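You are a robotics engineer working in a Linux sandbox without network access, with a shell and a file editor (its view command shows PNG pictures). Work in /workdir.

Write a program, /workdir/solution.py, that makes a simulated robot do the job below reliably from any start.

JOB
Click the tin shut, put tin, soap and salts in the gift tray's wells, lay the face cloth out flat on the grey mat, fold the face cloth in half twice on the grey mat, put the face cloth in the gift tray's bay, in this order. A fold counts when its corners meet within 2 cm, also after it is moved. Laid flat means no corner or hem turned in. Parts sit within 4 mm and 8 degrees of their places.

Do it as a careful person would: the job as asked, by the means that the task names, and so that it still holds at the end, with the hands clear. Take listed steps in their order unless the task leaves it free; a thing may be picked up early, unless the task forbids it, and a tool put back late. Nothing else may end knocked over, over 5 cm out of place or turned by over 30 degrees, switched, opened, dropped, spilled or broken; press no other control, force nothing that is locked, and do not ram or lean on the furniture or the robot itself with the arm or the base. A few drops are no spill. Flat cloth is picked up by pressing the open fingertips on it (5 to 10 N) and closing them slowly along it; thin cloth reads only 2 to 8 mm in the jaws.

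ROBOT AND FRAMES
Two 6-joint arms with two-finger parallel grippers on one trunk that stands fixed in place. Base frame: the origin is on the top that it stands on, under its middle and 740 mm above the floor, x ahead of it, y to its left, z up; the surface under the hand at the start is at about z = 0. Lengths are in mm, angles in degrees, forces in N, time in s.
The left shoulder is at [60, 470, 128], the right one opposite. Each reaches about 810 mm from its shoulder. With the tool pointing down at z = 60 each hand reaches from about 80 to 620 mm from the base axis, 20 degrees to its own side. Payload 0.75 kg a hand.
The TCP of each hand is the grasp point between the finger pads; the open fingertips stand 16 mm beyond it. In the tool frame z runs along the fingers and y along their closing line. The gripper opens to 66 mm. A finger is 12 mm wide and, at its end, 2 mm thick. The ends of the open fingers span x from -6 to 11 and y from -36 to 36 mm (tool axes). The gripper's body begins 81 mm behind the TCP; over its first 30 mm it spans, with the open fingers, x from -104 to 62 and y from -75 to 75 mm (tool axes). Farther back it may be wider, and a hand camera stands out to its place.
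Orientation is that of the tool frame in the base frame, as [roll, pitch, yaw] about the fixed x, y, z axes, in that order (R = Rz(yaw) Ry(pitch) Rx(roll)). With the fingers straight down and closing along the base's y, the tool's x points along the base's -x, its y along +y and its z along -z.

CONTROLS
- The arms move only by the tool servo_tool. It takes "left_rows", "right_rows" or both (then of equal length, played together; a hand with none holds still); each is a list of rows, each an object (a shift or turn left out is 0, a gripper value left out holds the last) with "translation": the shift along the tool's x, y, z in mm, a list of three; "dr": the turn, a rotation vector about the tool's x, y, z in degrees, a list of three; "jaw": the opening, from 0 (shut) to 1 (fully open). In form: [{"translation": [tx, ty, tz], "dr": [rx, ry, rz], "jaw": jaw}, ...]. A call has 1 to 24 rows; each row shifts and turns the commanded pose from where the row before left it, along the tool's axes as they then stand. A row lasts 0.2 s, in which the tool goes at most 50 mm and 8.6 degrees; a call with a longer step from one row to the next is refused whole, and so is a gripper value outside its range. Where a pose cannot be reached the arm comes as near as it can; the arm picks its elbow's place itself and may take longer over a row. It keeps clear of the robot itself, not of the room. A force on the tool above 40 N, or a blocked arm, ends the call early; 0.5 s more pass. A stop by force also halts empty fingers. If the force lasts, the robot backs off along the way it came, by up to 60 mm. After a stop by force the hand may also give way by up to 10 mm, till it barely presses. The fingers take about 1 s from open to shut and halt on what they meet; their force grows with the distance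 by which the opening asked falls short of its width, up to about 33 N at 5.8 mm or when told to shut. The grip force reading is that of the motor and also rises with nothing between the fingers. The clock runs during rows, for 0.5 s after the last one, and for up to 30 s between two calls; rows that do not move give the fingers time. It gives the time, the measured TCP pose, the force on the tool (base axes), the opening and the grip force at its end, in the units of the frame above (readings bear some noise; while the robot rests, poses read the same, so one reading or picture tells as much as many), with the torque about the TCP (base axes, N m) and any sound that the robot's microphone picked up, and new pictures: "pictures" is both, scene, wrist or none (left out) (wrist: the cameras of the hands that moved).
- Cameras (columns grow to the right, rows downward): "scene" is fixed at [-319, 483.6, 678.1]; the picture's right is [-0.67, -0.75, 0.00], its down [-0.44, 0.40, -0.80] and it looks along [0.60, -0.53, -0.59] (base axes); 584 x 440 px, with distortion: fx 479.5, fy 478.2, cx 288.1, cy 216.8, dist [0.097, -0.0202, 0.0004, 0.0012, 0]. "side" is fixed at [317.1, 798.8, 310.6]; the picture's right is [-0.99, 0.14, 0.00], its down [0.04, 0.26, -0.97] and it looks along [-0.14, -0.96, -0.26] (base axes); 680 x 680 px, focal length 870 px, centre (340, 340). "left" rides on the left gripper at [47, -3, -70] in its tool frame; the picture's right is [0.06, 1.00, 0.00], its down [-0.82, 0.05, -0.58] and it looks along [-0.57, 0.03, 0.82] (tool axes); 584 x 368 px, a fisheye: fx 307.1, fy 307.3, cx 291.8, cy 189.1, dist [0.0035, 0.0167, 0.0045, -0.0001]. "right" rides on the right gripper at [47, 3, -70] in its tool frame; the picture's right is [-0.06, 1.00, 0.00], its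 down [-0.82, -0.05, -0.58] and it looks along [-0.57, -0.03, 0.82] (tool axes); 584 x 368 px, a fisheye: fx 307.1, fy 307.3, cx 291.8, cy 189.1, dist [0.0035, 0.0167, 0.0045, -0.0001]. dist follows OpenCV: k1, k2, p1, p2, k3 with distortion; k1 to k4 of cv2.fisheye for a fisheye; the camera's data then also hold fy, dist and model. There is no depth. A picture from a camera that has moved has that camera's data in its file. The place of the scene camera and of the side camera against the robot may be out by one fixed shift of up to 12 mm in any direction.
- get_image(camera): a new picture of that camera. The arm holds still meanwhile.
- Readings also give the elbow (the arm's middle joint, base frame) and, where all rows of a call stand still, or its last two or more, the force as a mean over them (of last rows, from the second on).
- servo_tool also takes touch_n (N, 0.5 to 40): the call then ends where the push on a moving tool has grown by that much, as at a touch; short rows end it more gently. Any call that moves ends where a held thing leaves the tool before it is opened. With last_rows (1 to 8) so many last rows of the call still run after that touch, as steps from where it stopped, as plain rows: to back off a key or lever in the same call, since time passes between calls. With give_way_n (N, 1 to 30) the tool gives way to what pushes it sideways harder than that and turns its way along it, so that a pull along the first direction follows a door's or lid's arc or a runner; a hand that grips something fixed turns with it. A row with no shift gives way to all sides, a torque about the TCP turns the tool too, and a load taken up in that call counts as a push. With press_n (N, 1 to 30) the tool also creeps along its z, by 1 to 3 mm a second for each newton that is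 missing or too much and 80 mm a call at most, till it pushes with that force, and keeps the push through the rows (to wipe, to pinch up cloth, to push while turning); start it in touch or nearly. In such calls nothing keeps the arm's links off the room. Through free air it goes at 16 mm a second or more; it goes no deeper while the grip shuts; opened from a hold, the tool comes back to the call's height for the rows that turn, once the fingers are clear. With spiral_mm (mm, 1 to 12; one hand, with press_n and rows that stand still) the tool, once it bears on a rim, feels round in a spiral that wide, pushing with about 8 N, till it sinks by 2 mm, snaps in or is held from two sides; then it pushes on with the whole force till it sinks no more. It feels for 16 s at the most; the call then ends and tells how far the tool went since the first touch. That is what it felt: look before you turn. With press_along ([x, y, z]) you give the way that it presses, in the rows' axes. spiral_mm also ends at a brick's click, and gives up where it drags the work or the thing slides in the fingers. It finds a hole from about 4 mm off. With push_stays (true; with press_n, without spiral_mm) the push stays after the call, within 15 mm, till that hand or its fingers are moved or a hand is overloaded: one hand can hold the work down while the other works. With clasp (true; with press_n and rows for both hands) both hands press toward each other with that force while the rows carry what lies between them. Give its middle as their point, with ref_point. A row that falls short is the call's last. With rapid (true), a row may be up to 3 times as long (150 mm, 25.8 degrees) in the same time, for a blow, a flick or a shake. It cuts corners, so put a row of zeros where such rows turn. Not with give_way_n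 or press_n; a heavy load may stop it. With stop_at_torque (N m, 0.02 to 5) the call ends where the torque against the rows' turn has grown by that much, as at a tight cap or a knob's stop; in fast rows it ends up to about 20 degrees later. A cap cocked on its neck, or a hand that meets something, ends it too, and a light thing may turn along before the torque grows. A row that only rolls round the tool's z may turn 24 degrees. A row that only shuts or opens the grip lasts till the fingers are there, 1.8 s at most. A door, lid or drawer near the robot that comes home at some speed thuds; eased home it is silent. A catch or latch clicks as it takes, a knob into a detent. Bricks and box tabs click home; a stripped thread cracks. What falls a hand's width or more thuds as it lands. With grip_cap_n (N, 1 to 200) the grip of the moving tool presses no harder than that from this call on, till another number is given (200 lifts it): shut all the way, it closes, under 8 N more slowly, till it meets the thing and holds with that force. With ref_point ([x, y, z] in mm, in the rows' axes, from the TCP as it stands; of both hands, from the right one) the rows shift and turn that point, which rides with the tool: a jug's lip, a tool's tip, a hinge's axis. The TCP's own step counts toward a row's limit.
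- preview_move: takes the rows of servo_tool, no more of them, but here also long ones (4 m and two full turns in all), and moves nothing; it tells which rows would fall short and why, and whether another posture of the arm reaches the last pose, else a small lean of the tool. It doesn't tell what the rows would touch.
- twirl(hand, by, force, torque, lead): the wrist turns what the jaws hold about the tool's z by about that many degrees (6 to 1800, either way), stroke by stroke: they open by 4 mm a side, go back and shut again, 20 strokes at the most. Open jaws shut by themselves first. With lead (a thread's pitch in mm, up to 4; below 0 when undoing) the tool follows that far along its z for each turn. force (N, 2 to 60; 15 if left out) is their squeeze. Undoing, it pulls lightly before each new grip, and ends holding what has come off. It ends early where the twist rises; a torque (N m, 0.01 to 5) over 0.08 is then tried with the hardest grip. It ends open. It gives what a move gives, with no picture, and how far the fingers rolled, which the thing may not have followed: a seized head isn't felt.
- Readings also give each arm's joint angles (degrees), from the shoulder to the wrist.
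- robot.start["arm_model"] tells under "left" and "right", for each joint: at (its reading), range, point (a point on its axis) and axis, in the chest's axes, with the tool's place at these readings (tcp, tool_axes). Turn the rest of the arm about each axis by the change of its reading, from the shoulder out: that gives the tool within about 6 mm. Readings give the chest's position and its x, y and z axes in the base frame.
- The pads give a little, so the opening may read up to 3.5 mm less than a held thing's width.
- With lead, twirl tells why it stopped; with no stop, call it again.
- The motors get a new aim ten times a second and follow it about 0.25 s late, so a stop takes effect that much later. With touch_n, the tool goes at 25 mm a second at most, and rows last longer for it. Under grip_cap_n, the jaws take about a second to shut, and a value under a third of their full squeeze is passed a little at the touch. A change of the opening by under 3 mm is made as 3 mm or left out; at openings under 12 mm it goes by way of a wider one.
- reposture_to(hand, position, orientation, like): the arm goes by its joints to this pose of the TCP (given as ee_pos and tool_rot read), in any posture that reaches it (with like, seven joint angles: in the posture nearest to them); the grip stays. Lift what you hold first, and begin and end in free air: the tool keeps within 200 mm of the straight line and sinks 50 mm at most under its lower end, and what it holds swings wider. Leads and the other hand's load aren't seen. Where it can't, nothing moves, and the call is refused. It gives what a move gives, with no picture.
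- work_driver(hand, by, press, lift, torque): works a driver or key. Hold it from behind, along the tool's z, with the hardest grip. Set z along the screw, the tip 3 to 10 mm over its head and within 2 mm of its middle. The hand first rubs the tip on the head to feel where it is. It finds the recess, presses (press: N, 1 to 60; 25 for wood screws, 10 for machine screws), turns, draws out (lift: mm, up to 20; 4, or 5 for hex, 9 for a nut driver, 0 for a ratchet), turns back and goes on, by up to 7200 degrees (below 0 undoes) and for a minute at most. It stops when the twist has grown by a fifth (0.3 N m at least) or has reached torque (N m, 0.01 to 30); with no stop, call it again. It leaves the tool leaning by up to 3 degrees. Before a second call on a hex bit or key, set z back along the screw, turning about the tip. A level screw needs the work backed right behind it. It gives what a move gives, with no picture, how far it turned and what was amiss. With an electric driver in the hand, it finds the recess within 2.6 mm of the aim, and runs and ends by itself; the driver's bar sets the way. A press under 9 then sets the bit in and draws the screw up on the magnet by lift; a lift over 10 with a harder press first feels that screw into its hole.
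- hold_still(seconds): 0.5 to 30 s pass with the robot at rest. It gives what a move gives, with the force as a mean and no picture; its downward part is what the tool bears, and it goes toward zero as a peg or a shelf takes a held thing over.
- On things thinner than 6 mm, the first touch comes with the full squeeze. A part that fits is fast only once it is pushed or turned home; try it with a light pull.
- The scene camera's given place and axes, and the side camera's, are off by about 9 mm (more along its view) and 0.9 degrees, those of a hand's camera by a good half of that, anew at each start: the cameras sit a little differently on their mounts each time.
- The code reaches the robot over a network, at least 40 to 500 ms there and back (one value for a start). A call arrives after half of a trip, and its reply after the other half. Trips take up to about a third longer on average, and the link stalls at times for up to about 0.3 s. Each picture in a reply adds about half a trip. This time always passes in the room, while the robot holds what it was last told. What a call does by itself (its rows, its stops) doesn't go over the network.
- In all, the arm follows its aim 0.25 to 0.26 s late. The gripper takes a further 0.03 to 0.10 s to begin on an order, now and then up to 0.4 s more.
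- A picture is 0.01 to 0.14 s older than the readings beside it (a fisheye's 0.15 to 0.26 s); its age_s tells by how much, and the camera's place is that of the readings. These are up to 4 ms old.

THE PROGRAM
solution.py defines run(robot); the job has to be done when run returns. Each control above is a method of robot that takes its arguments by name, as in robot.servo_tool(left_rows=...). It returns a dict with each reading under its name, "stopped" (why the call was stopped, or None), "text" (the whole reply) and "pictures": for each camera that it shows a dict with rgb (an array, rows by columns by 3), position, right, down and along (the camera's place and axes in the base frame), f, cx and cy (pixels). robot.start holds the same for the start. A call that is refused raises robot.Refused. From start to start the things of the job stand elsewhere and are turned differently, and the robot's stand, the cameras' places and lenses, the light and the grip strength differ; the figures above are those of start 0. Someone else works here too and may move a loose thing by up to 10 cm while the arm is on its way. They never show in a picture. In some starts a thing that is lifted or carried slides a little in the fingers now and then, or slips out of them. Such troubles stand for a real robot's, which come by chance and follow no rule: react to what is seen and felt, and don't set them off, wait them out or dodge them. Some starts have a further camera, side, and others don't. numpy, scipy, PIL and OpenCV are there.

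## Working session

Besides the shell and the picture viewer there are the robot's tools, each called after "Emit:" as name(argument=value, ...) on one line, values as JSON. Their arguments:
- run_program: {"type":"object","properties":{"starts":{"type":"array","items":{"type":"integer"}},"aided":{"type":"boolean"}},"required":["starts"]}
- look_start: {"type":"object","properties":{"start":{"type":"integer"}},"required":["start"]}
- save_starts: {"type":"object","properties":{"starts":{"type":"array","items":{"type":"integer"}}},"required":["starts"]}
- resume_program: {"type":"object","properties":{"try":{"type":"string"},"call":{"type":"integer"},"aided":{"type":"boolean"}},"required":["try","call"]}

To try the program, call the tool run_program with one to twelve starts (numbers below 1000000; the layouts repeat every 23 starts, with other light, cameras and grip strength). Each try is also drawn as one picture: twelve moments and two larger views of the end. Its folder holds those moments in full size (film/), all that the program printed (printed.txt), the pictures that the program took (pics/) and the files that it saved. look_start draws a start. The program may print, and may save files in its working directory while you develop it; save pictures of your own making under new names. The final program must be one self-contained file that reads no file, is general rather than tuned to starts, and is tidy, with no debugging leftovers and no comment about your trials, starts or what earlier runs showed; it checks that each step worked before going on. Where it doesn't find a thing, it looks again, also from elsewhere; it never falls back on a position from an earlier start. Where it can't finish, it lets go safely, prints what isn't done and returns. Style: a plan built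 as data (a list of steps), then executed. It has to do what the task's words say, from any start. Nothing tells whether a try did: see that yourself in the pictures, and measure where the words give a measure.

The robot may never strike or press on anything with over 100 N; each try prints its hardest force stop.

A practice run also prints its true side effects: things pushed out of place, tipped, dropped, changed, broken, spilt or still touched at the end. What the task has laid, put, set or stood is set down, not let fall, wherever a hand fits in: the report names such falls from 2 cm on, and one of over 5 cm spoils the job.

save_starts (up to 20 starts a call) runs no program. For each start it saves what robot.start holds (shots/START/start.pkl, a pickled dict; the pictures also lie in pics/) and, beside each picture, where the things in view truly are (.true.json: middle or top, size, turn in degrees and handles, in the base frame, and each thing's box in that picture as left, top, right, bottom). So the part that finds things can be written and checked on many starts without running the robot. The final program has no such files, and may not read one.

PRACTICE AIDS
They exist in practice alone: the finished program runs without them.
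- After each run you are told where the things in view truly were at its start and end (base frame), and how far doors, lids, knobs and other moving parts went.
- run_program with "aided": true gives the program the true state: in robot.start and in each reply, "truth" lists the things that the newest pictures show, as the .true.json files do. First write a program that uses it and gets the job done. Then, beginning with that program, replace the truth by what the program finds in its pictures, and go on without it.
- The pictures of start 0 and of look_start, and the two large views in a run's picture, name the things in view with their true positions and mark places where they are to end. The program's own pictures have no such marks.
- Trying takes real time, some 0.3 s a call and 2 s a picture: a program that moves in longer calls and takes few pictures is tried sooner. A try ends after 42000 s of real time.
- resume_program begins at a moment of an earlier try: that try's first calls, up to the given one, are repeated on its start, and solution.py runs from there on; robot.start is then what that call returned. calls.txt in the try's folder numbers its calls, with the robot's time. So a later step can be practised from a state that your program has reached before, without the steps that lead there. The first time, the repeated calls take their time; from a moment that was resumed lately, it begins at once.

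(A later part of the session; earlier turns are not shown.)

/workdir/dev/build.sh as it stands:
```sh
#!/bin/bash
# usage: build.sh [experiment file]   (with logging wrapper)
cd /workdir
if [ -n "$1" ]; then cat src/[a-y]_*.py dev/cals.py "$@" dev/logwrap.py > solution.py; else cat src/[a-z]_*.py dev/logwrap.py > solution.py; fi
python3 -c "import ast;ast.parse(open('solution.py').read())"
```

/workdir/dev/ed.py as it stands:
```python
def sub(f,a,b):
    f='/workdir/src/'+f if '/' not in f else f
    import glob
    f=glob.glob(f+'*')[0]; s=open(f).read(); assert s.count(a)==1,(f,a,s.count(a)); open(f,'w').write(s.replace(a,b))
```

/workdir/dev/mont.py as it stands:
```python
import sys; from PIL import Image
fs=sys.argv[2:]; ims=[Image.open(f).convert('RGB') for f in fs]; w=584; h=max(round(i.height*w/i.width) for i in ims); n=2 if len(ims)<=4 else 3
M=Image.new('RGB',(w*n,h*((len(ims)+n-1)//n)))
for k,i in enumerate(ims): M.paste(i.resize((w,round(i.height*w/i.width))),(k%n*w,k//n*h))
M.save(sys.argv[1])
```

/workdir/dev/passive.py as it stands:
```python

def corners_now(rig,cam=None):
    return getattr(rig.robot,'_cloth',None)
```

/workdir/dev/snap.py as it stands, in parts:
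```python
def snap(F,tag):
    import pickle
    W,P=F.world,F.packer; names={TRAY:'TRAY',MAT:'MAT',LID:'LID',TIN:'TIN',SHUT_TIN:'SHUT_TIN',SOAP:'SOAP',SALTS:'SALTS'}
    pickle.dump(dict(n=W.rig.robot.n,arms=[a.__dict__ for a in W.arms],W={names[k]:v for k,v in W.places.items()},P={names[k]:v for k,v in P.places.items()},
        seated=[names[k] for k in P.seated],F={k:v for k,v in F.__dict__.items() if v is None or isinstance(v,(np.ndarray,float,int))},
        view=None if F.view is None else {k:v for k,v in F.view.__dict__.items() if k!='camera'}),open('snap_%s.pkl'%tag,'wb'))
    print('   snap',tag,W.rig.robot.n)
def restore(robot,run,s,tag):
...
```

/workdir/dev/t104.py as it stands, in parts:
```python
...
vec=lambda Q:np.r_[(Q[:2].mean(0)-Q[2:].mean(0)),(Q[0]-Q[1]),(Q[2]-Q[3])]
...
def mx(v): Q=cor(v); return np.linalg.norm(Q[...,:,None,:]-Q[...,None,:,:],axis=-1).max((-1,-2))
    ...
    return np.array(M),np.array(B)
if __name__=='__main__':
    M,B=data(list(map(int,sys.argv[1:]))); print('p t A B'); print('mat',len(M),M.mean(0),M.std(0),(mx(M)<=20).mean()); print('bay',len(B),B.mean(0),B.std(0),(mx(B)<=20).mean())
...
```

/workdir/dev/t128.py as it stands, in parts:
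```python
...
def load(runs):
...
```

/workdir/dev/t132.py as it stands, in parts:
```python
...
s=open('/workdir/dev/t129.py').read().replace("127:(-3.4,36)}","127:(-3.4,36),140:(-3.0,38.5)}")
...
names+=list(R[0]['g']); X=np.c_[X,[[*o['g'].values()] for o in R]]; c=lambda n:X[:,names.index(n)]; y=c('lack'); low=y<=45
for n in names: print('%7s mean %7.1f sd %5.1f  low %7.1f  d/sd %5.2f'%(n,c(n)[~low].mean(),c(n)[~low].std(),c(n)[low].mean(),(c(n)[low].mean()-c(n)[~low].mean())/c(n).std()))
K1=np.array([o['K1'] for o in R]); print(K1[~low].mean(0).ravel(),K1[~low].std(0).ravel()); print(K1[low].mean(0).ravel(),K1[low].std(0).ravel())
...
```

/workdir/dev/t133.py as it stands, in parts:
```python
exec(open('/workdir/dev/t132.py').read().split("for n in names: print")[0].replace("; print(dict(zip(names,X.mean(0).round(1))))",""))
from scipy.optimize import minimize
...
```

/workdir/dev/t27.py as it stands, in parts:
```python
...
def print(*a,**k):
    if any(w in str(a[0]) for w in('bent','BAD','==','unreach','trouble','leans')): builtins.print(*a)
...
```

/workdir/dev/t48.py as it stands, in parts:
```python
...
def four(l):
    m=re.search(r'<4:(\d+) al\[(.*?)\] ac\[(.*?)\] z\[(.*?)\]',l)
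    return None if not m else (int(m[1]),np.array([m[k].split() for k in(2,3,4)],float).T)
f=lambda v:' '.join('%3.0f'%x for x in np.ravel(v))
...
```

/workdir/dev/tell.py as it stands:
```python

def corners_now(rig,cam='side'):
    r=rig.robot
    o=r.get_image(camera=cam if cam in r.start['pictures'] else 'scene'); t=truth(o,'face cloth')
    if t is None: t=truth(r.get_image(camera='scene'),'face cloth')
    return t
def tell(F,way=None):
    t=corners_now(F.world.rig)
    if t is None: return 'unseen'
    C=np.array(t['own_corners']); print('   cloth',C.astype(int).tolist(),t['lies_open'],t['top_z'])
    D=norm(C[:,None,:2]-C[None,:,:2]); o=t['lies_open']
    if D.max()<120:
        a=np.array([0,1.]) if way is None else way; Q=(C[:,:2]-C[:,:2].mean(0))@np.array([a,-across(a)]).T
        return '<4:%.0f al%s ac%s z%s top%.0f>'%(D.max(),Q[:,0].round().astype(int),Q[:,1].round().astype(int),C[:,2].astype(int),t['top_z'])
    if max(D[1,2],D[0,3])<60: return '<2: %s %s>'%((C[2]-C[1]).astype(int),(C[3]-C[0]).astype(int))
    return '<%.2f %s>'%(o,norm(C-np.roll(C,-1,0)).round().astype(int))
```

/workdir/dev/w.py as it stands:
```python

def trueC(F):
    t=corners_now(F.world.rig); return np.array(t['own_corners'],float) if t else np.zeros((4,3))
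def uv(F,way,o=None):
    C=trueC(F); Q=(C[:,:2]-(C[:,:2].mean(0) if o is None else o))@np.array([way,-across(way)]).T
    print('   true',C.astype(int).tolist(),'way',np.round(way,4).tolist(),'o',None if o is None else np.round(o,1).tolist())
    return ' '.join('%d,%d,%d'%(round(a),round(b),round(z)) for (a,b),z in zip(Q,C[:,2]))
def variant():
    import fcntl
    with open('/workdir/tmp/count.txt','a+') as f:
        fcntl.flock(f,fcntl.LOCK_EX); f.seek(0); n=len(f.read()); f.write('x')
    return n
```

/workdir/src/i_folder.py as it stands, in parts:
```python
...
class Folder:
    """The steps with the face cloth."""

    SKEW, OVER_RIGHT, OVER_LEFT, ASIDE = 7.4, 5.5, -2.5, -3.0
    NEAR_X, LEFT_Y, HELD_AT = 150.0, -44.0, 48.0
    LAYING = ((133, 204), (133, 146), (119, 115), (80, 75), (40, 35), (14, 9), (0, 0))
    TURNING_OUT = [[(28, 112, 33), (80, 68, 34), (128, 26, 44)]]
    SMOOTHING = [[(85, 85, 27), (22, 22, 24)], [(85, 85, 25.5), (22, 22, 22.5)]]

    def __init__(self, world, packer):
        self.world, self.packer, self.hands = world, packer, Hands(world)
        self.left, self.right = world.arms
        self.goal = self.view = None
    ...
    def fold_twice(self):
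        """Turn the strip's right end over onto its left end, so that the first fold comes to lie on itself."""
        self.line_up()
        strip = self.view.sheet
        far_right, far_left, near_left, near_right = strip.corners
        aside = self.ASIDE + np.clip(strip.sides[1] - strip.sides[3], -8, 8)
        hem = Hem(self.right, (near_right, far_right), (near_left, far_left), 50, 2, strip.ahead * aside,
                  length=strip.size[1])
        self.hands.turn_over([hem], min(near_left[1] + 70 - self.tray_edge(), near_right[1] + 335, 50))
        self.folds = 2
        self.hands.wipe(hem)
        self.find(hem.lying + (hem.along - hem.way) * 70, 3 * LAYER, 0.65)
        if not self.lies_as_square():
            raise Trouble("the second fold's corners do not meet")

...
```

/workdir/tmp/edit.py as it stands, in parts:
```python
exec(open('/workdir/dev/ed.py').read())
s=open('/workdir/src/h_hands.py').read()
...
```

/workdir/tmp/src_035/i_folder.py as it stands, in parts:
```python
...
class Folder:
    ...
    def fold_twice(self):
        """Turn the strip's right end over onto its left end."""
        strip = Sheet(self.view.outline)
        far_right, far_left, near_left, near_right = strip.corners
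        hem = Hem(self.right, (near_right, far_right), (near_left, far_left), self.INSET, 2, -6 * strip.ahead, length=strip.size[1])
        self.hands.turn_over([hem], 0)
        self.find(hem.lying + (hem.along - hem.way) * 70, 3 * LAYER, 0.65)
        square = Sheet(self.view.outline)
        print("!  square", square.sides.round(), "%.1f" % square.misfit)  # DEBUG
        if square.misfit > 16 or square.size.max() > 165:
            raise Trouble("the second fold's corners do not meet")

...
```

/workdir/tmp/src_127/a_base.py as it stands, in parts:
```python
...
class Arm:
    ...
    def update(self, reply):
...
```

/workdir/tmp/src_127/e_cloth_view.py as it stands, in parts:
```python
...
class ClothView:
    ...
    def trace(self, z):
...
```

```bash
cd /workdir; rm -rf tmp/src_141; cp -r src tmp/src_141; python3 - <<'E'
exec(open('/workdir/dev/ed.py').read())
sub('i_', '(near_left, far_left), 50, 2,', '(near_left, far_left), self.INSET, 2,')
sub('i_', 'NEAR_X, LEFT_Y, HELD_AT = 150.0, -44.0, 48.0', 'NEAR_X, LEFT_Y, INSET, HELD_AT = 150.0, -44.0, 50.0, 48.0')
E
cat > dev/e41.py <<'E'
def run(robot):
    key,v=TODO[variant()]; print('! V',key,v); F=restore(robot,*key,'8')
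    for k,x in v.items(): setattr(Folder if hasattr(Folder,k) else Hem,k,x)
    try: F.fold_twice()
    except Trouble as e: print('! trouble',e)
ECHO=0
E
cat > dev/x41.sh <<'E'
cd /workdir; : > tmp/count.txt; dev/build.sh dev/tell.py dev/passive.py dev/w.py dev/snap.py dev/e41.py tmp/var.py
E
cat > dev/t136.py <<'E'
exec(open('/workdir/dev/t104.py').read().split('if __name__')[0])
for d in sorted(glob.glob('/workdir/runs/*_start*')):
    r=int(d.split('/')[-1].split('_')[0])
    if r<int(sys.argv[1]): continue
    try: T=[l[1:].strip() for l in open(d+'/trace.txt') if l.startswith('!')]
    except Exception: continue
    g=lambda t:[l for l in T if l.startswith(t)]
    w=[four(l) for l in g('wiped')]
    print(d[-12:],g('V')[0][2:] if g('V') else '', '| lack',g('apex')[-1].split("'")[1] if g('apex') else '', 'gap',g('took')[-1].split(']')[0][6:] if g('took') else '', '|',f(vec(w[-1][1][:,:2]))+' %4.1f'%mx(vec(w[-1][1][:,:2])) if w and w[-1] else '',*g('trouble'))
E
chmod +x dev/x41.sh
cat > tmp/var.py <<'E'
TODO=[((127,781),dict(INSET=60.)),((140,796),dict(INSET=59.)),((127,782),dict(INSET=44.))]
E
dev/x41.sh; cat dev/logwrap.py | tail -30
```

```text
    def note(s, rec):
        _pickle.dump(rec, s.f); s.f.flush()
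    def __getattr__(s, name):
        def call(**kw):
            out = getattr(s._r, name)(**kw); s.n += 1; s._last = out; s._cloth = truth(out, 'face cloth') or s._cloth
            s.note(dict(name=name, kw=kw, out=out, wall=_time.time() - s.t0))
            if name != 'preview_move' and 'time_s' in out:
                line = '#%d t%.1f w%.0f' % (s.n, out['time_s'], _time.time() - s.t0)
                for h in ('left', 'right'):
                    if h + '_rows' in kw:
                        line += ' %s %s F%s g%.1f/%.0f' % (h[0].upper(), np.array(out[h + '_ee_pos']), np.array(out[h + '_ft_force']).round(0), out[h + '_finger_gap'], out[h + '_grasp_force'])
                extra = [l for l in out['text'].split('\n') if l and not l.startswith(('time_s', 'left_', 'right_', 'chest', 'left joints', 'right joints'))]
                print(line, list(out.get('pictures') or {}) or '', ' | '.join(extra)[:260], flush=True)
            else:
                print('#%d' % s.n, name, kw.get('camera', ''), flush=True)
            return out
        return call
def truth(reply, name):
    return next((t for t in reply.get('truth', []) if t['name'] == name), None)
_run = run
def run(robot):
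    import sys, traceback
    real = sys.stdout; sys.stdout = open('trace.txt', 'w', buffering=1); log = _Log(robot)
    try:
        return _run(log)
    except BaseException:
        traceback.print_exc(file=sys.stdout); raise
    finally:
        sys.stdout.close(); sys.stdout = real
        print('wall %.0f s' % (_time.time() - log.t0), '|', ' / '.join(l.strip() for l in open('trace.txt') if l.startswith('!'))[:int(globals().get("ECHO",1500))])
```

Emit:
resume_program(try="127_start781", call=140, aided=true)

```text
start 781: the program ran to its end; ended at 410 s after 16 calls; force stops 0; side effects: none; picture: runs/142_start781/film.png
truly, at the start (base frame, mm): scrub tin middle [305.0, 185.0, 23.0], turned -144.0 degrees; soap bar middle [170.0, 205.0, 20.0], turned -152.0 degrees; bath salt tube middle [225.0, 125.0, 37.0], turned -144.0 degrees; tin lid middle [246.0, 263.0, 12.0], turned -144.0 degrees; face cloth middle [366.0, -539.0, 22.0], its own corners [[317.0, -595.0, 5.0], [410.0, -564.0, 3.0], [430.0, -412.0, 3.0], [266.0, -567.0, 4.0]], 32% lying open; grey mat top [185.0, -210.0, 0.0], turned 90.0 degrees; gift tray's bay top [233.0, 199.0, 6.0], turned -144.0 degrees; gift tray middle [257.0, 166.0, 12.0], turned -144.0 degrees; cotton bud pot middle [675.0, -480.0, 48.0], turned -75.0 degrees
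truly, at the end (base frame, mm): scrub tin middle [373.0, 120.0, 29.0], turned -148.0 degrees; soap bar middle [313.0, 75.0, 28.0], turned -144.0 degrees; bath salt tube middle [257.0, 36.0, 37.0], turned -141.0 degrees; tin lid middle [373.0, 120.0, 44.0], turned -144.0 degrees; face cloth middle [223.0, -147.0, 12.0], its own corners [[178.0, -87.0, 23.0], [161.0, -74.0, 16.0], [160.0, -73.0, 10.0], [153.0, -81.0, 5.0]], 28% lying open; grey mat top [185.0, -210.0, 0.0], turned 90.0 degrees; gift tray's bay top [233.0, 199.0, 6.0], turned -144.0 degrees; gift tray middle [257.0, 166.0, 12.0], turned -144.0 degrees
wall 109 s |
```

```bash
cd /workdir; python3 dev/t136.py 142; grep '^!' runs/142_start781/trace.txt | cut -c1-200; echo; grep '^!' runs/127_start781/trace.txt | cut -c1-200 | grep -A12 '^!  plan' | tail -13
```

```text
142_start781 (127, 781) {'INSET': 60.0} | lack 37.7 gap 10.4 |  -3  13 -13  17   9   7 25.5
! V (127, 781) {'INSET': 60.0}
!  plan 17 [(0, 45, 4)] 28,-158,0 28,-158,0 28,-158,0 28,-158,0
!  corner [-0.5 -2.6]
!  took [10.4] [array([1., 4., 5.])] -291,36,10 -291,13,23 -20,9,13 -28,1,6
!  taut [array([ 199.5, -325.6,   17.9])] -267,32,26 -265,10,35 5,5,14 -3,-2,6
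!  corner [-3.4  0.2]
!  apex ['37.7'] -169,41,119 -167,15,127 3,9,14 -5,1,6
!  down [array([ 1., -1.,  1.])] -50,37,55 -14,12,39 3,8,12 -5,1,6
!  open -14,29,38 1,12,25 3,8,11 -5,1,6
!  done -10,25,24 2,9,16 3,8,10 -5,1,5 <4:25 al[-8  5  6 -3] ac[ 15  -2  -3 -10] z[24 16 10  5] top43>
!  wiped -10,26,23 2,9,16 3,8,10 -5,1,5 <4:26 al[-8  5  6 -3] ac[ 15  -2  -3 -10] z[23 16 10  5] top43>
!  square [144. 140. 145. 133.] 6.1

!  plan 17 [(0, 45, 4)] -283,17,3 -272,2,11 1,13,13 -7,4,6
!  corner [-0.5 -2.8]
!  took [9.3] [array([1., 5., 5.])] -282,33,11 -282,11,15 -21,6,13 -28,-2,6
!  taut [array([ 189.3, -325.4,   17.2])] -262,34,26 -261,9,36 3,1,13 -4,-5,6
!  corner [-7.4 -0.3]
!  apex ['38.0'] -160,40,117 -155,15,130 3,9,14 -5,1,6
!  down [array([0., 0., 1.])] -41,40,49 -36,6,48 3,9,12 -5,2,6
!  open -20,33,43 -9,7,38 3,9,12 -5,1,6
!  done -11,32,29 5,12,19 3,9,11 -5,1,6 <4:31 al[-9  7  5 -3] ac[ 18  -2  -4 -12] z[29 19 11  6] top51>
!  wiped -10,31,27 5,12,19 3,9,11 -5,1,6 <4:31 al[-8  7  5 -3] ac[ 18  -2  -4 -12] z[27 19 11  6] top51>
!  square [145. 135. 146. 138.] 7.6
!  lines 0.252
!  stroked <4:30 al[-9  7  5 -3] ac[ 17  -1  -4 -12] z[28 19 11  6] top46> [157. -74.]
```

```bash
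cd /workdir; ls runs/142_start781/pics runs/142_start781/film; python3 dev/mont.py tmp/m.png $(ls runs/142_start781/pics/*_right.png | tail -6)
```

```text
runs/142_start781/film:
00_0s.png
01_23s.png
02_52s.png
03_75s.png
04_98s.png
05_118s.png
06_155s.png
07_184s.png
08_239s.png
09_282s.png
10_352s.png
11_410s.png

runs/142_start781/pics:
176_right.json
176_right.png
179_right.json
179_right.png
184_right.json
184_right.png
193_right.json
193_right.png
194_right.json
194_right.png
```

View /workdir/tmp/m.png

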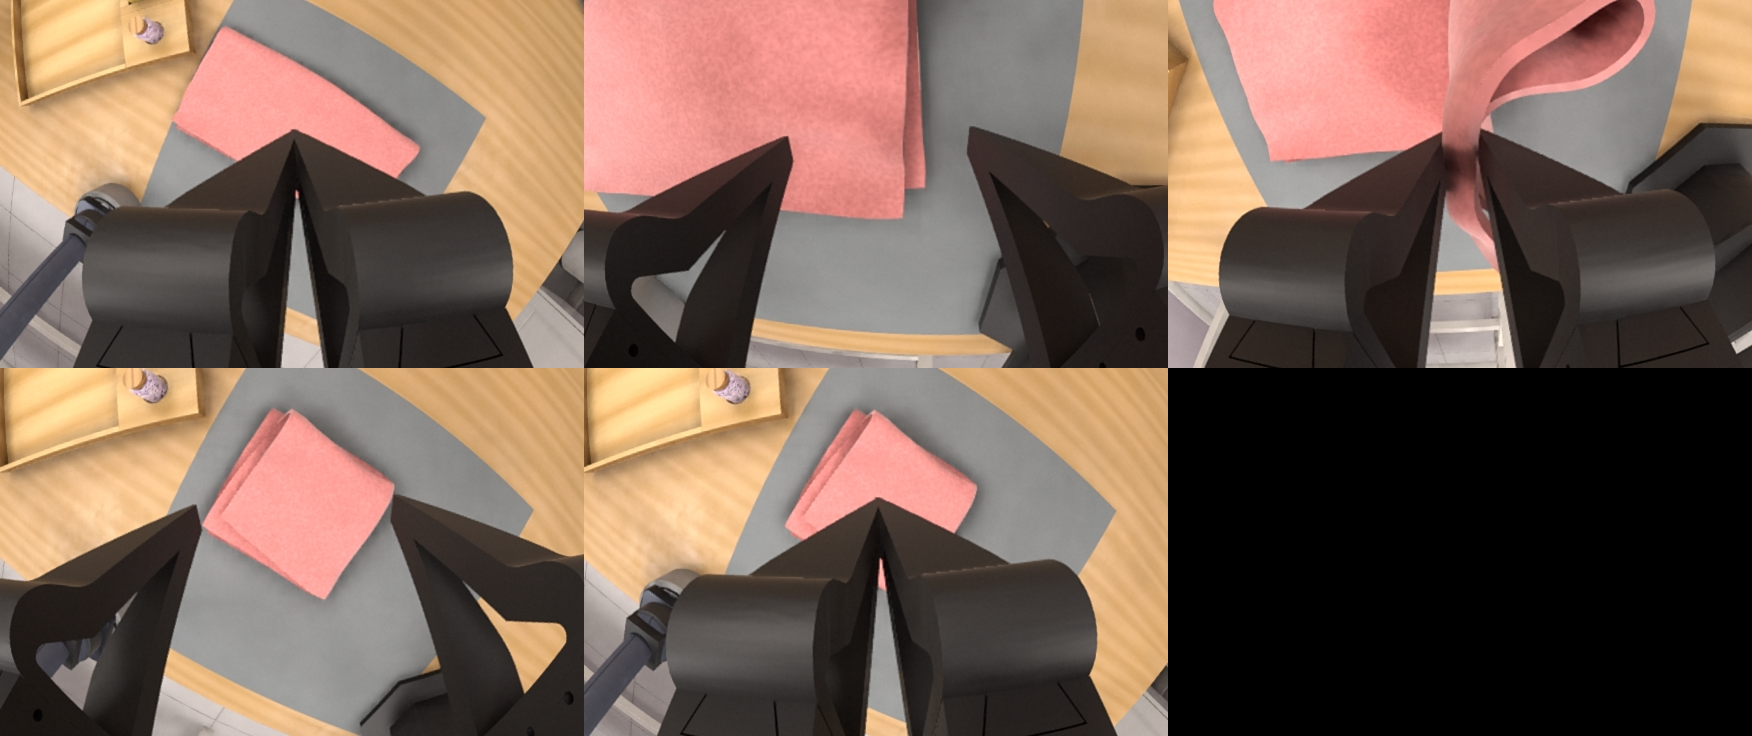

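```bash
cd /workdir; cat > dev/t137.py <<'E'
exec(open('/workdir/dev/t132.py').read().split("for n in names: print")[0])
from scipy.optimize import minimize
p=V[:,0]+0.5*(c('flap')-38.5); t=V[:,1]-(c('aside')+3); W=np.c_[p,t,V[:,2:]]
P=np.array([o['P'] for o in R]); s=c('S'); D=P[:,0,1]-P[:,1,1]; DL=P[:,2,1]-P[:,3,1]; SL=c('SL')
E2=9.8+0.7*(c('misfit')-5.6)+0.4*(c('near')-283); lack=c('lack')
import pickle; pickle.dump(dict(W=W,s=s,D=D,DL=DL,SL=SL,E=E2,lack=lack,X=X,names=names,ids=[(o['run'],o['start']) for o in R]),open('/workdir/tmp/ff.pkl','wb'))
print('s %.1f±%.1f D %.1f±%.1f SL %.1f±%.1f DL %.1f±%.1f'%(s.mean(),s.std(),D.mean(),D.std(),SL.mean(),SL.std(),DL.mean(),DL.std())); print(np.corrcoef([s,D,SL,DL,lack,*W.T]).round(2))
K1=np.array([o['K1'] for o in R]); print(K1[~low].mean(0).ravel().round(),K1[~low].std(0).ravel().round()); print(K1[low].mean(0).ravel().round(),K1[low].std(0).ravel().round())
import matplotlib; matplotlib.use('Agg'); import matplotlib.pyplot as plt
fig,ax=plt.subplots(2,3,figsize=(17,10)); M=mx(W); rng=np.random.default_rng(0); j=lambda x:x+rng.uniform(-.3,.3,len(x))
for a,(nm,y,lo,hi) in zip(ax.ravel(),(('max',M,12,24),('lack',lack,36,54),('p',p,-10,10),('t',t,-8,12),('A1-s',W[:,2]-s,-32,-14),('A2-D',W[:,3]-D,-10,10))):
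    h=a.scatter(j(s),j(D),c=y,cmap='jet',vmin=lo,vmax=hi,s=60); plt.colorbar(h); a.set_title(nm); a.set_xlabel('s'); a.set_ylabel('D')
plt.tight_layout(); plt.savefig('/workdir/tmp/m.png',dpi=80)
E
python3 dev/t137.py
```

```text
140
{'misfit': np.float64(5.6), 'near': np.float64(283.0), 'far': np.float64(284.8), 'wl': np.float64(139.9), 'wr': np.float64(138.8), 'lack': np.float64(47.8), 'gap': np.float64(8.4), 'draw': np.float64(12.2), 'et': np.float64(6.4), 'ox': np.float64(1.4), 'oy': np.float64(3.0), 'oz': np.float64(5.0), 'c1x': np.float64(-2.9), 'c1y': np.float64(-2.0), 'c2x': np.float64(-5.0), 'c2y': np.float64(-9.2), 'flap': np.float64(38.4), 'aside': np.float64(-2.7), 'S': np.float64(9.7), 'SL': np.float64(6.1)}
s 9.7±2.8 D 8.8±3.8 SL 6.1±2.4 DL 9.7±3.1
[[ 1.   0.6  0.8  0.7 -0.4 -0.4 -0.   0.4  0.5  0.7  0.7]
 [ 0.6  1.   0.5  0.1 -0.5 -0.4  0.   0.4  0.8  0.5  0.2]
 [ 0.8  0.5  1.   0.5 -0.5 -0.4 -0.   0.4  0.4  0.8  0.5]
 [ 0.7  0.1  0.5  1.  -0.2 -0.3  0.   0.2  0.   0.5  0.9]
 [-0.4 -0.5 -0.5 -0.2  1.   0.3 -0.3 -0.  -0.5 -0.5 -0.2]
 [-0.4 -0.4 -0.4 -0.3  0.3  1.   0.1 -0.1 -0.4 -0.4 -0.3]
 [-0.   0.  -0.   0.  -0.3  0.1  1.  -0.4  0.1 -0.1 -0. ]
 [ 0.4  0.4  0.4  0.2 -0.  -0.1 -0.4  1.   0.4  0.4  0.2]
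 [ 0.5  0.8  0.4  0.  -0.5 -0.4  0.1  0.4  1.   0.5  0. ]
 [ 0.7  0.5  0.8  0.5 -0.5 -0.4 -0.1  0.4  0.5  1.   0.5]
 [ 0.7  0.2  0.5  0.9 -0.2 -0.3 -0.   0.2  0.   0.5  1. ]]
[ -2.  13.  -2.   7. -22.  -5. -23.  -5.] [8. 4. 6. 3. 2. 1. 2. 1.]
[  7.  11.  -3.  10. -22.  -6. -23.  -5.] [ 8.  5. 12.  4.  1.  1.  2.  1.]Traceback (most recent call last):
  File "/workdir/dev/t137.py", line 9, in <module>
    import matplotlib; matplotlib.use('Agg'); import matplotlib.pyplot as plt
    ^^^^^^^^^^^^^^^^^
ModuleNotFoundError: No module named 'matplotlib'
```

View /workdir/tmp/m.png

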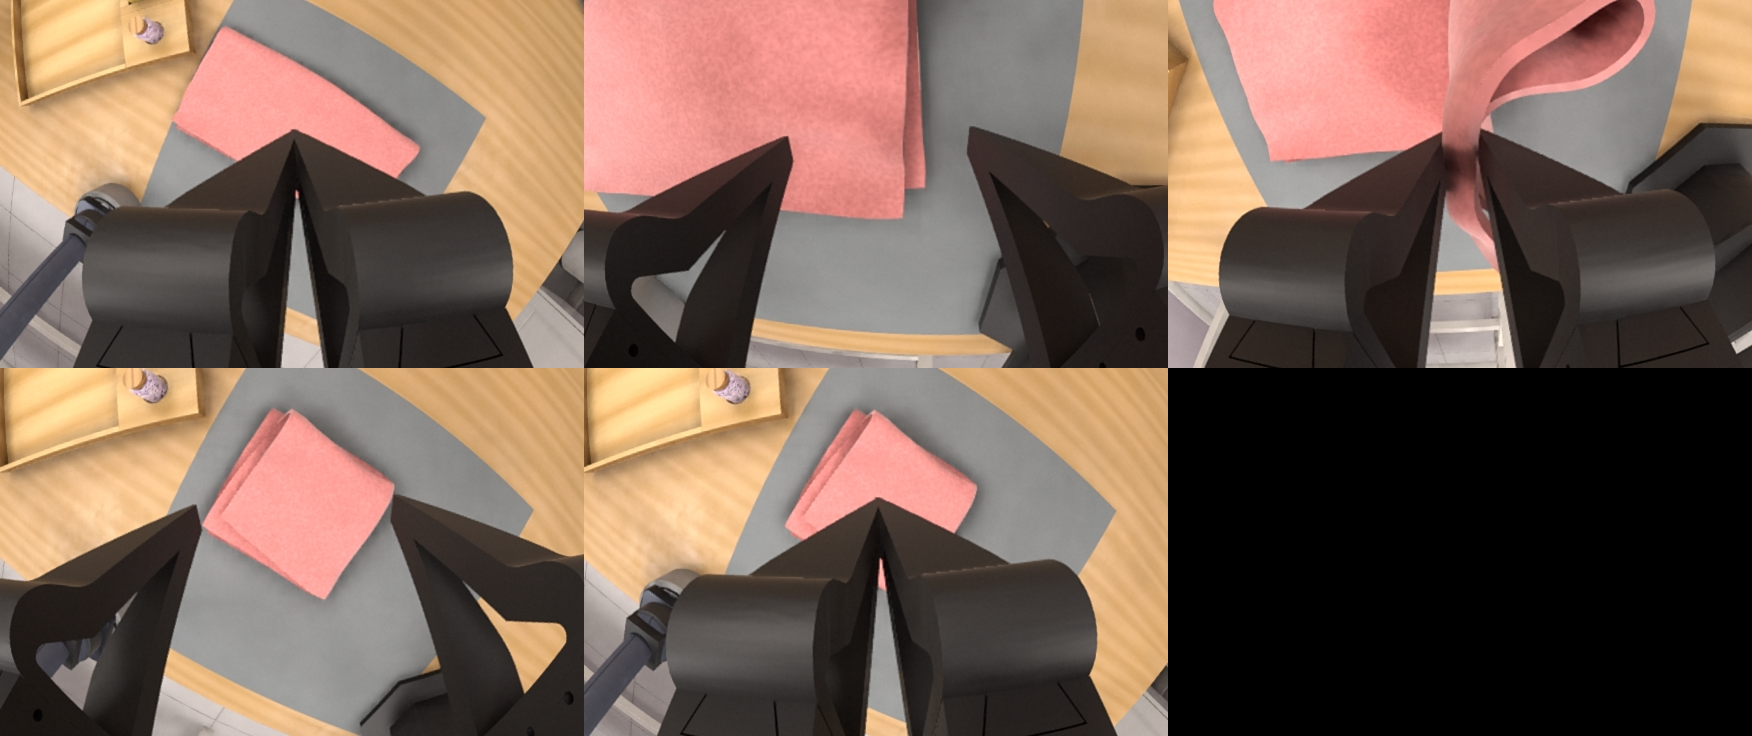

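```bash
cd /workdir; cat > dev/t138.py <<'E'
exec(open('/workdir/dev/t104.py').read().split('if __name__')[0])
import pickle; globals().update(pickle.load(open('/workdir/tmp/ff.pkl','rb'))); M=mx(W); c=lambda n:X[:,names.index(n)]
if __name__=='__main__':
  for nm,y in (('n/fail',None),('M',M),('p',W[:,0]),('t',W[:,1]),('A1',W[:,2]),('A2',W[:,3]),('lack',lack)):
    print(nm,' s: <=6, 7-8, 9-10, 11-12, >=13')
    for a,b in ((-9,3),(3,6),(6,9),(9,12),(12,14),(14,40)):
        row=''
        for u,v in ((0,6),(6,8),(8,10),(10,12),(12,40)):
            k=(D>a)&(D<=b)&(s>u)&(s<=v); row+='%11s'%('' if not k.any() else '%d/%d/%d'%(k.sum(),(M[k]>18).sum(),(M[k]>20).sum()) if y is None else '%.0f±%.0f'%(y[k].mean(),y[k].std()))
        print('  D %3d..%2d'%(a+1,b),row)
E
python3 dev/t138.py
```

```text
n/fail  s: <=6, 7-8, 9-10, 11-12, >=13
  D  -8.. 3       7/1/1      2/1/0                                 
  D   4.. 6      15/4/3      4/2/1     10/0/0      5/1/0           
  D   7.. 9       1/1/0      7/0/0     23/3/2      8/2/1      2/1/0
  D  10..12                  1/0/0     13/1/0     10/2/1     10/3/2
  D  13..14                                        8/2/2      6/3/2
  D  15..40       1/1/1                 1/1/1      4/3/2      2/2/1
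M  s: <=6, 7-8, 9-10, 11-12, >=13
  D  -8.. 3        16±2       18±2                                 
  D   4.. 6        17±2       18±3       14±2       16±2           
  D   7.. 9        19±0       15±1       15±3       16±3       18±1
  D  10..12                   15±0       14±2       16±3       18±4
  D  13..14                                         17±3       20±5
  D  15..40        26±0                  24±0       23±5       21±2
p  s: <=6, 7-8, 9-10, 11-12, >=13
  D  -8.. 3         4±5        1±2                                 
  D   4.. 6         1±6       -1±4       -3±4       -5±3           
  D   7.. 9        10±0       -3±4       -4±2       -4±3       -4±1
  D  10..12                   -0±0       -3±2       -5±3       -3±3
  D  13..14                                         -6±4       -7±4
  D  15..40        -6±0                  -7±0       -6±3       -2±1
t  s: <=6, 7-8, 9-10, 11-12, >=13
  D  -8.. 3         4±2        8±0                                 
  D   4.. 6         2±3        7±2        2±2        2±3           
  D   7.. 9         3±0        2±3        2±4        1±4        3±5
  D  10..12                    3±0        2±3        1±4        3±4
  D  13..14                                          3±3        4±7
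  D  15..40         4±0                  10±0        5±8        4±3
A1  s: <=6, 7-8, 9-10, 11-12, >=13
  D  -8.. 3       -15±1      -18±2                                 
  D   4.. 6       -16±2      -17±3      -11±3      -10±1           
  D   7.. 9       -13±0      -13±2      -13±4      -13±4      -12±4
  D  10..12                  -12±0      -11±3      -11±3      -12±5
  D  13..14                                         -8±3      -10±5
  D  15..40       -13±0                 -19±0      -10±5       -4±2
A2  s: <=6, 7-8, 9-10, 11-12, >=13
  D  -8.. 3        -1±2       -0±2                                 
  D   4.. 6         2±2        3±3        3±2        4±2           
  D   7.. 9         3±0        5±2        4±2        4±1        4±0
  D  10..12                    9±0        7±2        7±1        7±2
  D  13..14                                         11±4       11±4
  D  15..40        22±0                  12±0       17±6       18±4
lack  s: <=6, 7-8, 9-10, 11-12, >=13
  D  -8.. 3        52±3       49±4                                 
  D   4.. 6        51±2       50±4       51±3       46±5           
  D   7.. 9        50±0       50±2       48±4       49±2       37±1
  D  10..12                   50±0       48±2       48±4       46±4
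  D  13..14                                         44±4       46±4
  D  15..40        46±0                  39±0       40±2       43±2
```

```bash
cd /workdir; for d in runs/140_start*; do echo "$d $(grep '^! V' $d/trace.txt) $(grep '^!  stack' $d/trace.txt | tail -1| cut -c9-42)"; grep -A3 '^!  under' $d/trace.txt | grep '^!' | cut -c1-140; done; grep -B8 -A3 '^!  under' runs/140_start794/trace.txt | cut -c1-200;  grep -B8 -A3 '^!  under' runs/140_start792/trace.txt | cut -c1-200
```

```text
runs/140_start789 ! V 5 flat  [ 198. -135.] -50 [ 7. -8.] <4:15
!  under -0.9 55.0 [ -6. -14.] [[19.0, 7.0, 10.0, 8.0], [-4.0, 5.0, 4.0, -5.0]]
!  took 8.7 [39. 47. 38. 29.] LOSS [-1. -1.  2.  9.]
runs/140_start790 ! V 10 steep  [ 191. -123.] -50 [  0. -12.] <4:
!  under -0.6 35 [-2. -5.] [[12.0, 3.0, 11.0, 11.0], [-11.0, 1.0, -7.0, -12.0]]
!  took 9.0 [46. 50. 36. 22.] LOSS [ 0. -1.  0.  8.]
runs/140_start791 ! V 6 steep  [ 196. -137.] -47 [ 5. -7.] <4:16
!  under -0.9 35 [-3. -7.] [[15.0, 5.0, 9.0, 6.0], [-7.0, -0.0, 7.0, -6.0]]
!  took 8.6 [42. 47. 27. 29.] LOSS [-3. -4.  6.  3.]
runs/140_start792 ! V 3 flat  [ 194. -121.] -50 [ 4. -4.] <4:12
!  under -1.0 55.0 [-2. -9.] [[13.0, 2.0, 6.0, 4.0], [-1.0, 3.0, 5.0, -6.0]]
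!  took 8.6 [46. 52. 41. 41.] LOSS [-2. -1.  2.  0.]
runs/140_start793 ! V 11 flat  [ 197. -140.] -46 [ 0. -2.] <4:11
!  under -1.0 55.0 [ -5. -12.] [[9.0, -1.0, 1.0, -2.0], [-3.0, 2.0, 2.0, -5.0]]
!  took 8.7 [51. 58. 50. 45.] LOSS [-0. -1.  1.  5.]
runs/140_start794 ! V 1 flat  [ 198. -110.] -55 [-2. -9.] <4:19
!  under -0.1 55.0 [-1. -8.] [[8.0, -4.0, 10.0, 10.0], [-6.0, 1.0, -8.0, -13.0]]
!  took 7.7 [43. 49. 27.  8.] LOSS [-3. -1.  4. 19.]
runs/140_start795 ! V 7 flat  [ 190. -137.] -50 [ 4. -2.] <4:13
!  under -0.6 55.0 [-4. -9.] [[12.0, -1.0, 4.0, -1.0], [1.0, 5.0, 6.0, -4.0]]
!  took 9.2 [48. 57. 45. 44.] LOSS [-1. -2.  2.  5.]
runs/140_start796 ! V 9 flat  [ 218. -113.] -61 [ 8. -9.] <4:29
!  under 0.6 55.0 [ 0. -5.] [[28.0, 6.0, 10.0, 5.0], [-7.0, 8.0, 15.0, -4.0]]
!  took 8.5 [18. 37. 25.  7.] LOSS [-1. -1.  3. 22.]
runs/140_start797 ! V 0 steep  [ 199. -135.] -49 [ 3. -1.] <4:12
!  under -0.4 35 [-2. -5.] [[10.0, -1.0, 2.0, 1.0], [2.0, -2.0, 10.0, -3.0]]
!  took 8.8 [42. 49. 34. 27.] LOSS [-1. -2.  3.  6.]
runs/140_start798 ! V 8 steep  [ 189. -123.] -53 [ 3. -5.] <4:17
!  under -0.3 35 [-2. -5.] [[14.0, 2.0, 4.0, 1.0], [-6.0, 6.0, 2.0, -6.0]]
!  took 9.2 [46. 54. 43. 34.] LOSS [-0. -2.  2.  7.]
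runs/140_start799 ! V 4 steep  [ 180. -126.] -45 [ 5. -3.] <4:16
!  under -1.1 35 [2. 4.] [[9.0, 2.0, 7.0, 3.0], [-2.0, 5.0, 9.0, -7.0]]
!  took 8.6 [45. 46. 32. 32.] LOSS [-1. -2.  3.  0.]
runs/140_start800 ! V 2 steep  [ 196. -138.] -49 [ 2. -3.] <4:17
!  under 0.4 35 [-1. -4.] [[11.0, -1.0, 4.0, 2.0], [-8.0, 1.0, 8.0, -3.0]]
!  took 8.7 [47. 52. 29. 31.] LOSS [-5. -4.  8.  3.]
#172 t473.5 w597 R [ 273.9 -424.7  238.4] F[6. 2. 2.] g0.0/20  
#173 t478.9 w601 L [ 190.9 -100.1   78.1] F[-1. -1.  2.] g50.0/0  
#174 t480.6 w603 L [ 191.2 -101.9   47. ] F[-1. -2.  3.] g50.0/0  
#175 t481.8 w604 L [ 193.3 -101.2   38.9] F[-1. -2.  3.] g50.0/0  
#176 t483.5 w605 L [ 193.2 -101.8   37. ] F[-2.  3.  8.] g49.6/0  
#177 t489.1 w624 L [ 214.1 -142.9   35.6] F[-2. 18. 12.] g49.4/0  
#178 t490.9 w633 L [ 215.2 -146.1   35.6] F[-4. 17. 12.] g49.6/0  
#179 t492.6 w640 L [ 216.  -147.    35.3] F[-5. 12. 10.] g49.6/0  
!  under -0.1 55.0 [-1. -8.] [[8.0, -4.0, 10.0, 10.0], [-6.0, 1.0, -8.0, -13.0]]
#180 t494.8 w654 L [ 229.5 -142.3   27.4] F[-0.  5.  4.] g7.7/28  
!  took 7.7 [43. 49. 27.  8.] LOSS [-3. -1.  4. 19.]
#181 t498.5 w683 L [189.7 -96.5 215.9] F[-1. -1. -5.] g7.4/28  
#178 t453.7 w608 R [ 273.5 -421.7  234.1] F[-3. -1. -5.] g0.0/23  
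#179 t459.0 w612 L [ 174.6 -117.5   76.3] F[-0. -1.  3.] g49.9/0  
#180 t460.4 w614 L [ 173.3 -118.2   42.4] F[-1. -2.  3.] g49.9/0  
#181 t461.2 w614 L [ 172.7 -118.    33.7] F[-0. -2.  3.] g49.9/0  
#182 t462.9 w616 L [ 173.3 -118.3   31.3] F[-0.  2.  8.] g49.4/0  
#183 t468.3 w637 L [ 196.4 -162.7   32.2] F[-1. 16.  9.] g49.7/0  
#184 t469.9 w644 L [ 197.1 -159.9   32.4] F[-2. 12.  7.] g49.4/0  
#185 t471.6 w652 L [ 200.1 -162.5   32.1] F[-5. 12.  8.] g49.4/0  
!  under -1.0 55.0 [-2. -9.] [[13.0, 2.0, 6.0, 4.0], [-1.0, 3.0, 5.0, -6.0]]
#186 t473.6 w664 L [ 219.7 -156.9   24.8] F[-0.  0.  2.] g8.6/29  
!  took 8.6 [46. 52. 41. 41.] LOSS [-2. -1.  2.  0.]
#187 t477.3 w685 L [ 180.8 -116.3  221.1] F[ 0. -1. -4.] g8.6/29  
```

```bash
cd /workdir; for s in 804 807 809 811 812; do echo $s; tail -32 runs/141_start$s/calls.txt | cut -c1-200 | head -18; done | head -60; sed -n 1,299p src/a_base.py | grep -n "def \|class " ; cat src/b_rig.py
```

```text
804
193 513.9 s servo_tool
194 519.8 s servo_tool
195 521.0 s servo_tool
196 522.2 s servo_tool
197 523.3 s servo_tool
198 526.6 s servo_tool
199 528.0 s servo_tool
200 530.9 s servo_tool
201 533.8 s servo_tool
202 539.5 s servo_tool
203 540.9 s servo_tool
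204 543.9 s servo_tool
205 549.8 s servo_tool
206 552.0 s servo_tool
207 557.5 s servo_tool
208 559.2 s servo_tool
209 560.3 s servo_tool
210 562.1 s servo_tool
807
182 485.5 s servo_tool
183 486.6 s servo_tool
184 487.5 s servo_tool
185 490.7 s servo_tool
186 492.0 s servo_tool
187 494.3 s servo_tool
188 496.6 s servo_tool
189 502.1 s servo_tool
190 503.6 s servo_tool
191 506.3 s servo_tool
192 512.0 s servo_tool
193 517.1 s servo_tool
194 519.8 s servo_tool
195 524.5 s servo_tool
196 529.9 s servo_tool
197 531.4 s servo_tool
198 532.3 s servo_tool
199 534.0 s servo_tool
809
191 526.9 s servo_tool
192 532.3 s servo_tool
193 533.8 s servo_tool
194 536.5 s servo_tool
195 542.1 s servo_tool
196 547.0 s servo_tool
197 549.7 s servo_tool
198 555.3 s servo_tool
199 558.8 s servo_tool
200 561.5 s servo_tool
201 567.1 s servo_tool
202 568.8 s servo_tool
203 571.5 s servo_tool
204 574.6 s servo_tool
205 579.9 s servo_tool
206 581.4 s servo_tool
207 582.2 s servo_tool
208 584.0 s servo_tool
811
211 617.4 s servo_tool
212 623.4 s servo_tool
21:class Trouble(Exception):
25:class DeadEnd(Trouble):
31:def turn(vector):
36:def turn_of(matrix):
40:def frame(position, rotation=None):
48:def flat_frame(x, y, yaw, z=0.0):
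52:def nudge(step):
57:def inverse(matrix):
61:def carry(matrix, points):
65:def raised(points, z):
70:def norm(vector):
74:def unit(vector):
79:def bearing(vector):
83:def heading(angle):
87:def across(vector):
93:def wrap(angle, period=360.0):
97:def distance_to_leg(point, start, end):
102:def outside_box(points, centre, size):
109:class Camera:
112:    def __init__(self, picture):
121:    def _stretch(self, angle):
125:    def project(self, local):
140:    def pixels(self, points):
143:    def rays(self, pixels):
158:    def on_plane(self, pixels, z):
173:def stance(point, z, yaw, lean=(0.0, 0.0)):
179:def tool_frame(pose):
184:def stance_of(tool, near):
193:def swung(pose, lean):
199:def shifted(pose, shift=(0.0, 0.0), up=0.0):
203:class Arm:
206:    def __init__(self, side, start):
228:    def update(self, reply):
237:    def chain(self, joints):
247:    def tool(self, joints):
250:    def solve(self, target, joints):
262:    def correction(self, joints, offsets=None):
267:    def true_tool(self):
270:    def outward(self, point):
274:    def facing(self, point, yaw, period=360.0):
279:    def pose(self):
283:    def posture(self, pose):
291:    def reaches(self, pose):


# ---------------------------------------------------------------- motion

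class Rig:
    """Both arms, moved along paths of true poses."""

    def __init__(self, robot):
        self.robot = robot
        self.left, self.right = Arm("left", robot.start), Arm("right", robot.start)
        self.reply = robot.start
        self.snaps = 0

    def call(self, name, **arguments):
        self.reply = getattr(self.robot, name)(**arguments)
        for arm in (self.left, self.right):
            arm.update(self.reply)
        self.snaps += any("snap" in line or "click" in line
                          for line in self.reply["text"].splitlines() if line.startswith("heard"))
        return self.reply

    def move(self, paths, speed=160.0, rest=1, jaw=None, **options):
        """Play `paths` (arm: list of poses, of equal length) together; True if not stopped."""
        tracks = {arm: [] for arm in paths}
        last = {arm: arm.goal for arm in paths}
        for poses in zip(*paths.values()):
            steps = [pose - last[arm] for arm, pose in zip(paths, poses)]
            count = max(1, *(math.ceil(max(norm(step[:3]) / (0.2 * speed), norm(step[3:]) / 7.0) - 1e-6)
                             for step in steps))
            for arm, step in zip(paths, steps):
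                tracks[arm] += [last[arm] + step * (k + 1) / count for k in range(count)]
                last[arm] = tracks[arm][-1]
        return self.play({arm: track + track[-1:] * rest for arm, track in tracks.items()}, jaw, **options)

    def go(self, arm, *poses, **options):
        return self.move({arm: poses}, **options)

    def lower(self, arm, pose, heights, **options):
        """Come down on a pose by steps; each step mends what the joints' friction left of the last."""
        return all(self.go(arm, shifted(pose, up=height), speed=60, **options) for height in heights)

    def unlock(self, arm, pose):
        """Bring an arm whose elbow is nearly straight to a pose by its joints; rows would stall there."""
        if arm.joints[2] < arm.limits[2, 0] + 12:
            tool, like = tool_frame(pose), np.zeros(7)
            like[JOINTS] = arm.posture(pose)[0]
            self.call("reposture_to", hand=arm.side, position=tool[:3, 3].tolist(), like=like.tolist(),
                      orientation=Rotation.from_matrix(tool[:3, :3]).as_euler("xyz", degrees=True).tolist())
            arm.goal, arm.aimed = arm.pose(), arm.joints

    def stay(self, arms, count=1, jaw=None, **options):
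        """Rows that stand still: to work the jaws, to press, or for a picture."""
        return self.play({arm: [None] * count for arm in arms}, jaw, **options)

    def play(self, tracks, jaw=None, pictures=None, **options):
        length = len(next(iter(tracks.values())))
        for first in range(0, length, 24):
            arguments = dict(options)
            if pictures and first + 24 >= length:
                arguments["pictures"] = pictures
            for arm, track in tracks.items():
                gaps = jaw.get(arm) if isinstance(jaw, dict) else jaw
                gaps = list(gaps) if np.ndim(gaps) else [gaps]
                gaps = (gaps + gaps[-1:] * length)[first:first + 24]
                arguments[arm.side + "_rows"] = self.rows(arm, track[first:first + 24], gaps)
            reply = self.call("servo_tool", **arguments)
            stopped = reply["stopped"] or ("out of reach" in reply["text"]
                                           and any(norm((arm.pose() - arm.goal)[:3]) > 15 for arm in tracks))
            if stopped or "press_n" in options:
                for arm in tracks:
                    arm.goal = arm.pose()
            if stopped:
                return False
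        return True

    @staticmethod
    def rows(arm, track, gaps):
        """Rows that take the arm through true poses (None stands still), leading each joint by its lag."""
        joints, _ = arm.solve(arm.read, arm.joints)
        joints = joints - 0.4 * np.clip(joints - arm.aimed, -0.2, 0.2)
        rows, command = [], arm.tool(joints + arm.drift * JOINT_LAG)
        for pose, gap in zip(track, gaps):
            shift = spin = np.zeros(3)
            if pose is not None:
                wanted = arm.solve(tool_frame(pose), joints + arm.offsets)[0] - arm.offsets
                arm.drift = np.clip(arm.drift + (wanted - joints) / 0.12, -1, 1)
                joints, arm.aimed, arm.goal = wanted, wanted, pose
                step = inverse(command) @ arm.tool(joints + arm.drift * JOINT_LAG)
                shift, spin = (part * min(1.0, most / (norm(part) + 1e-9))
                               for part, most in ((step[:3, 3], 49.5), (turn_of(step[:3, :3]), 8.5)))
                command = command @ nudge(np.r_[shift, spin])
            rows.append({"translation": shift.tolist(), "dr": spin.tolist()})
            if gap is not None:
                rows[-1]["jaw"] = float(np.clip(gap / FULL_GAP, 0, 1))
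        return rows
```

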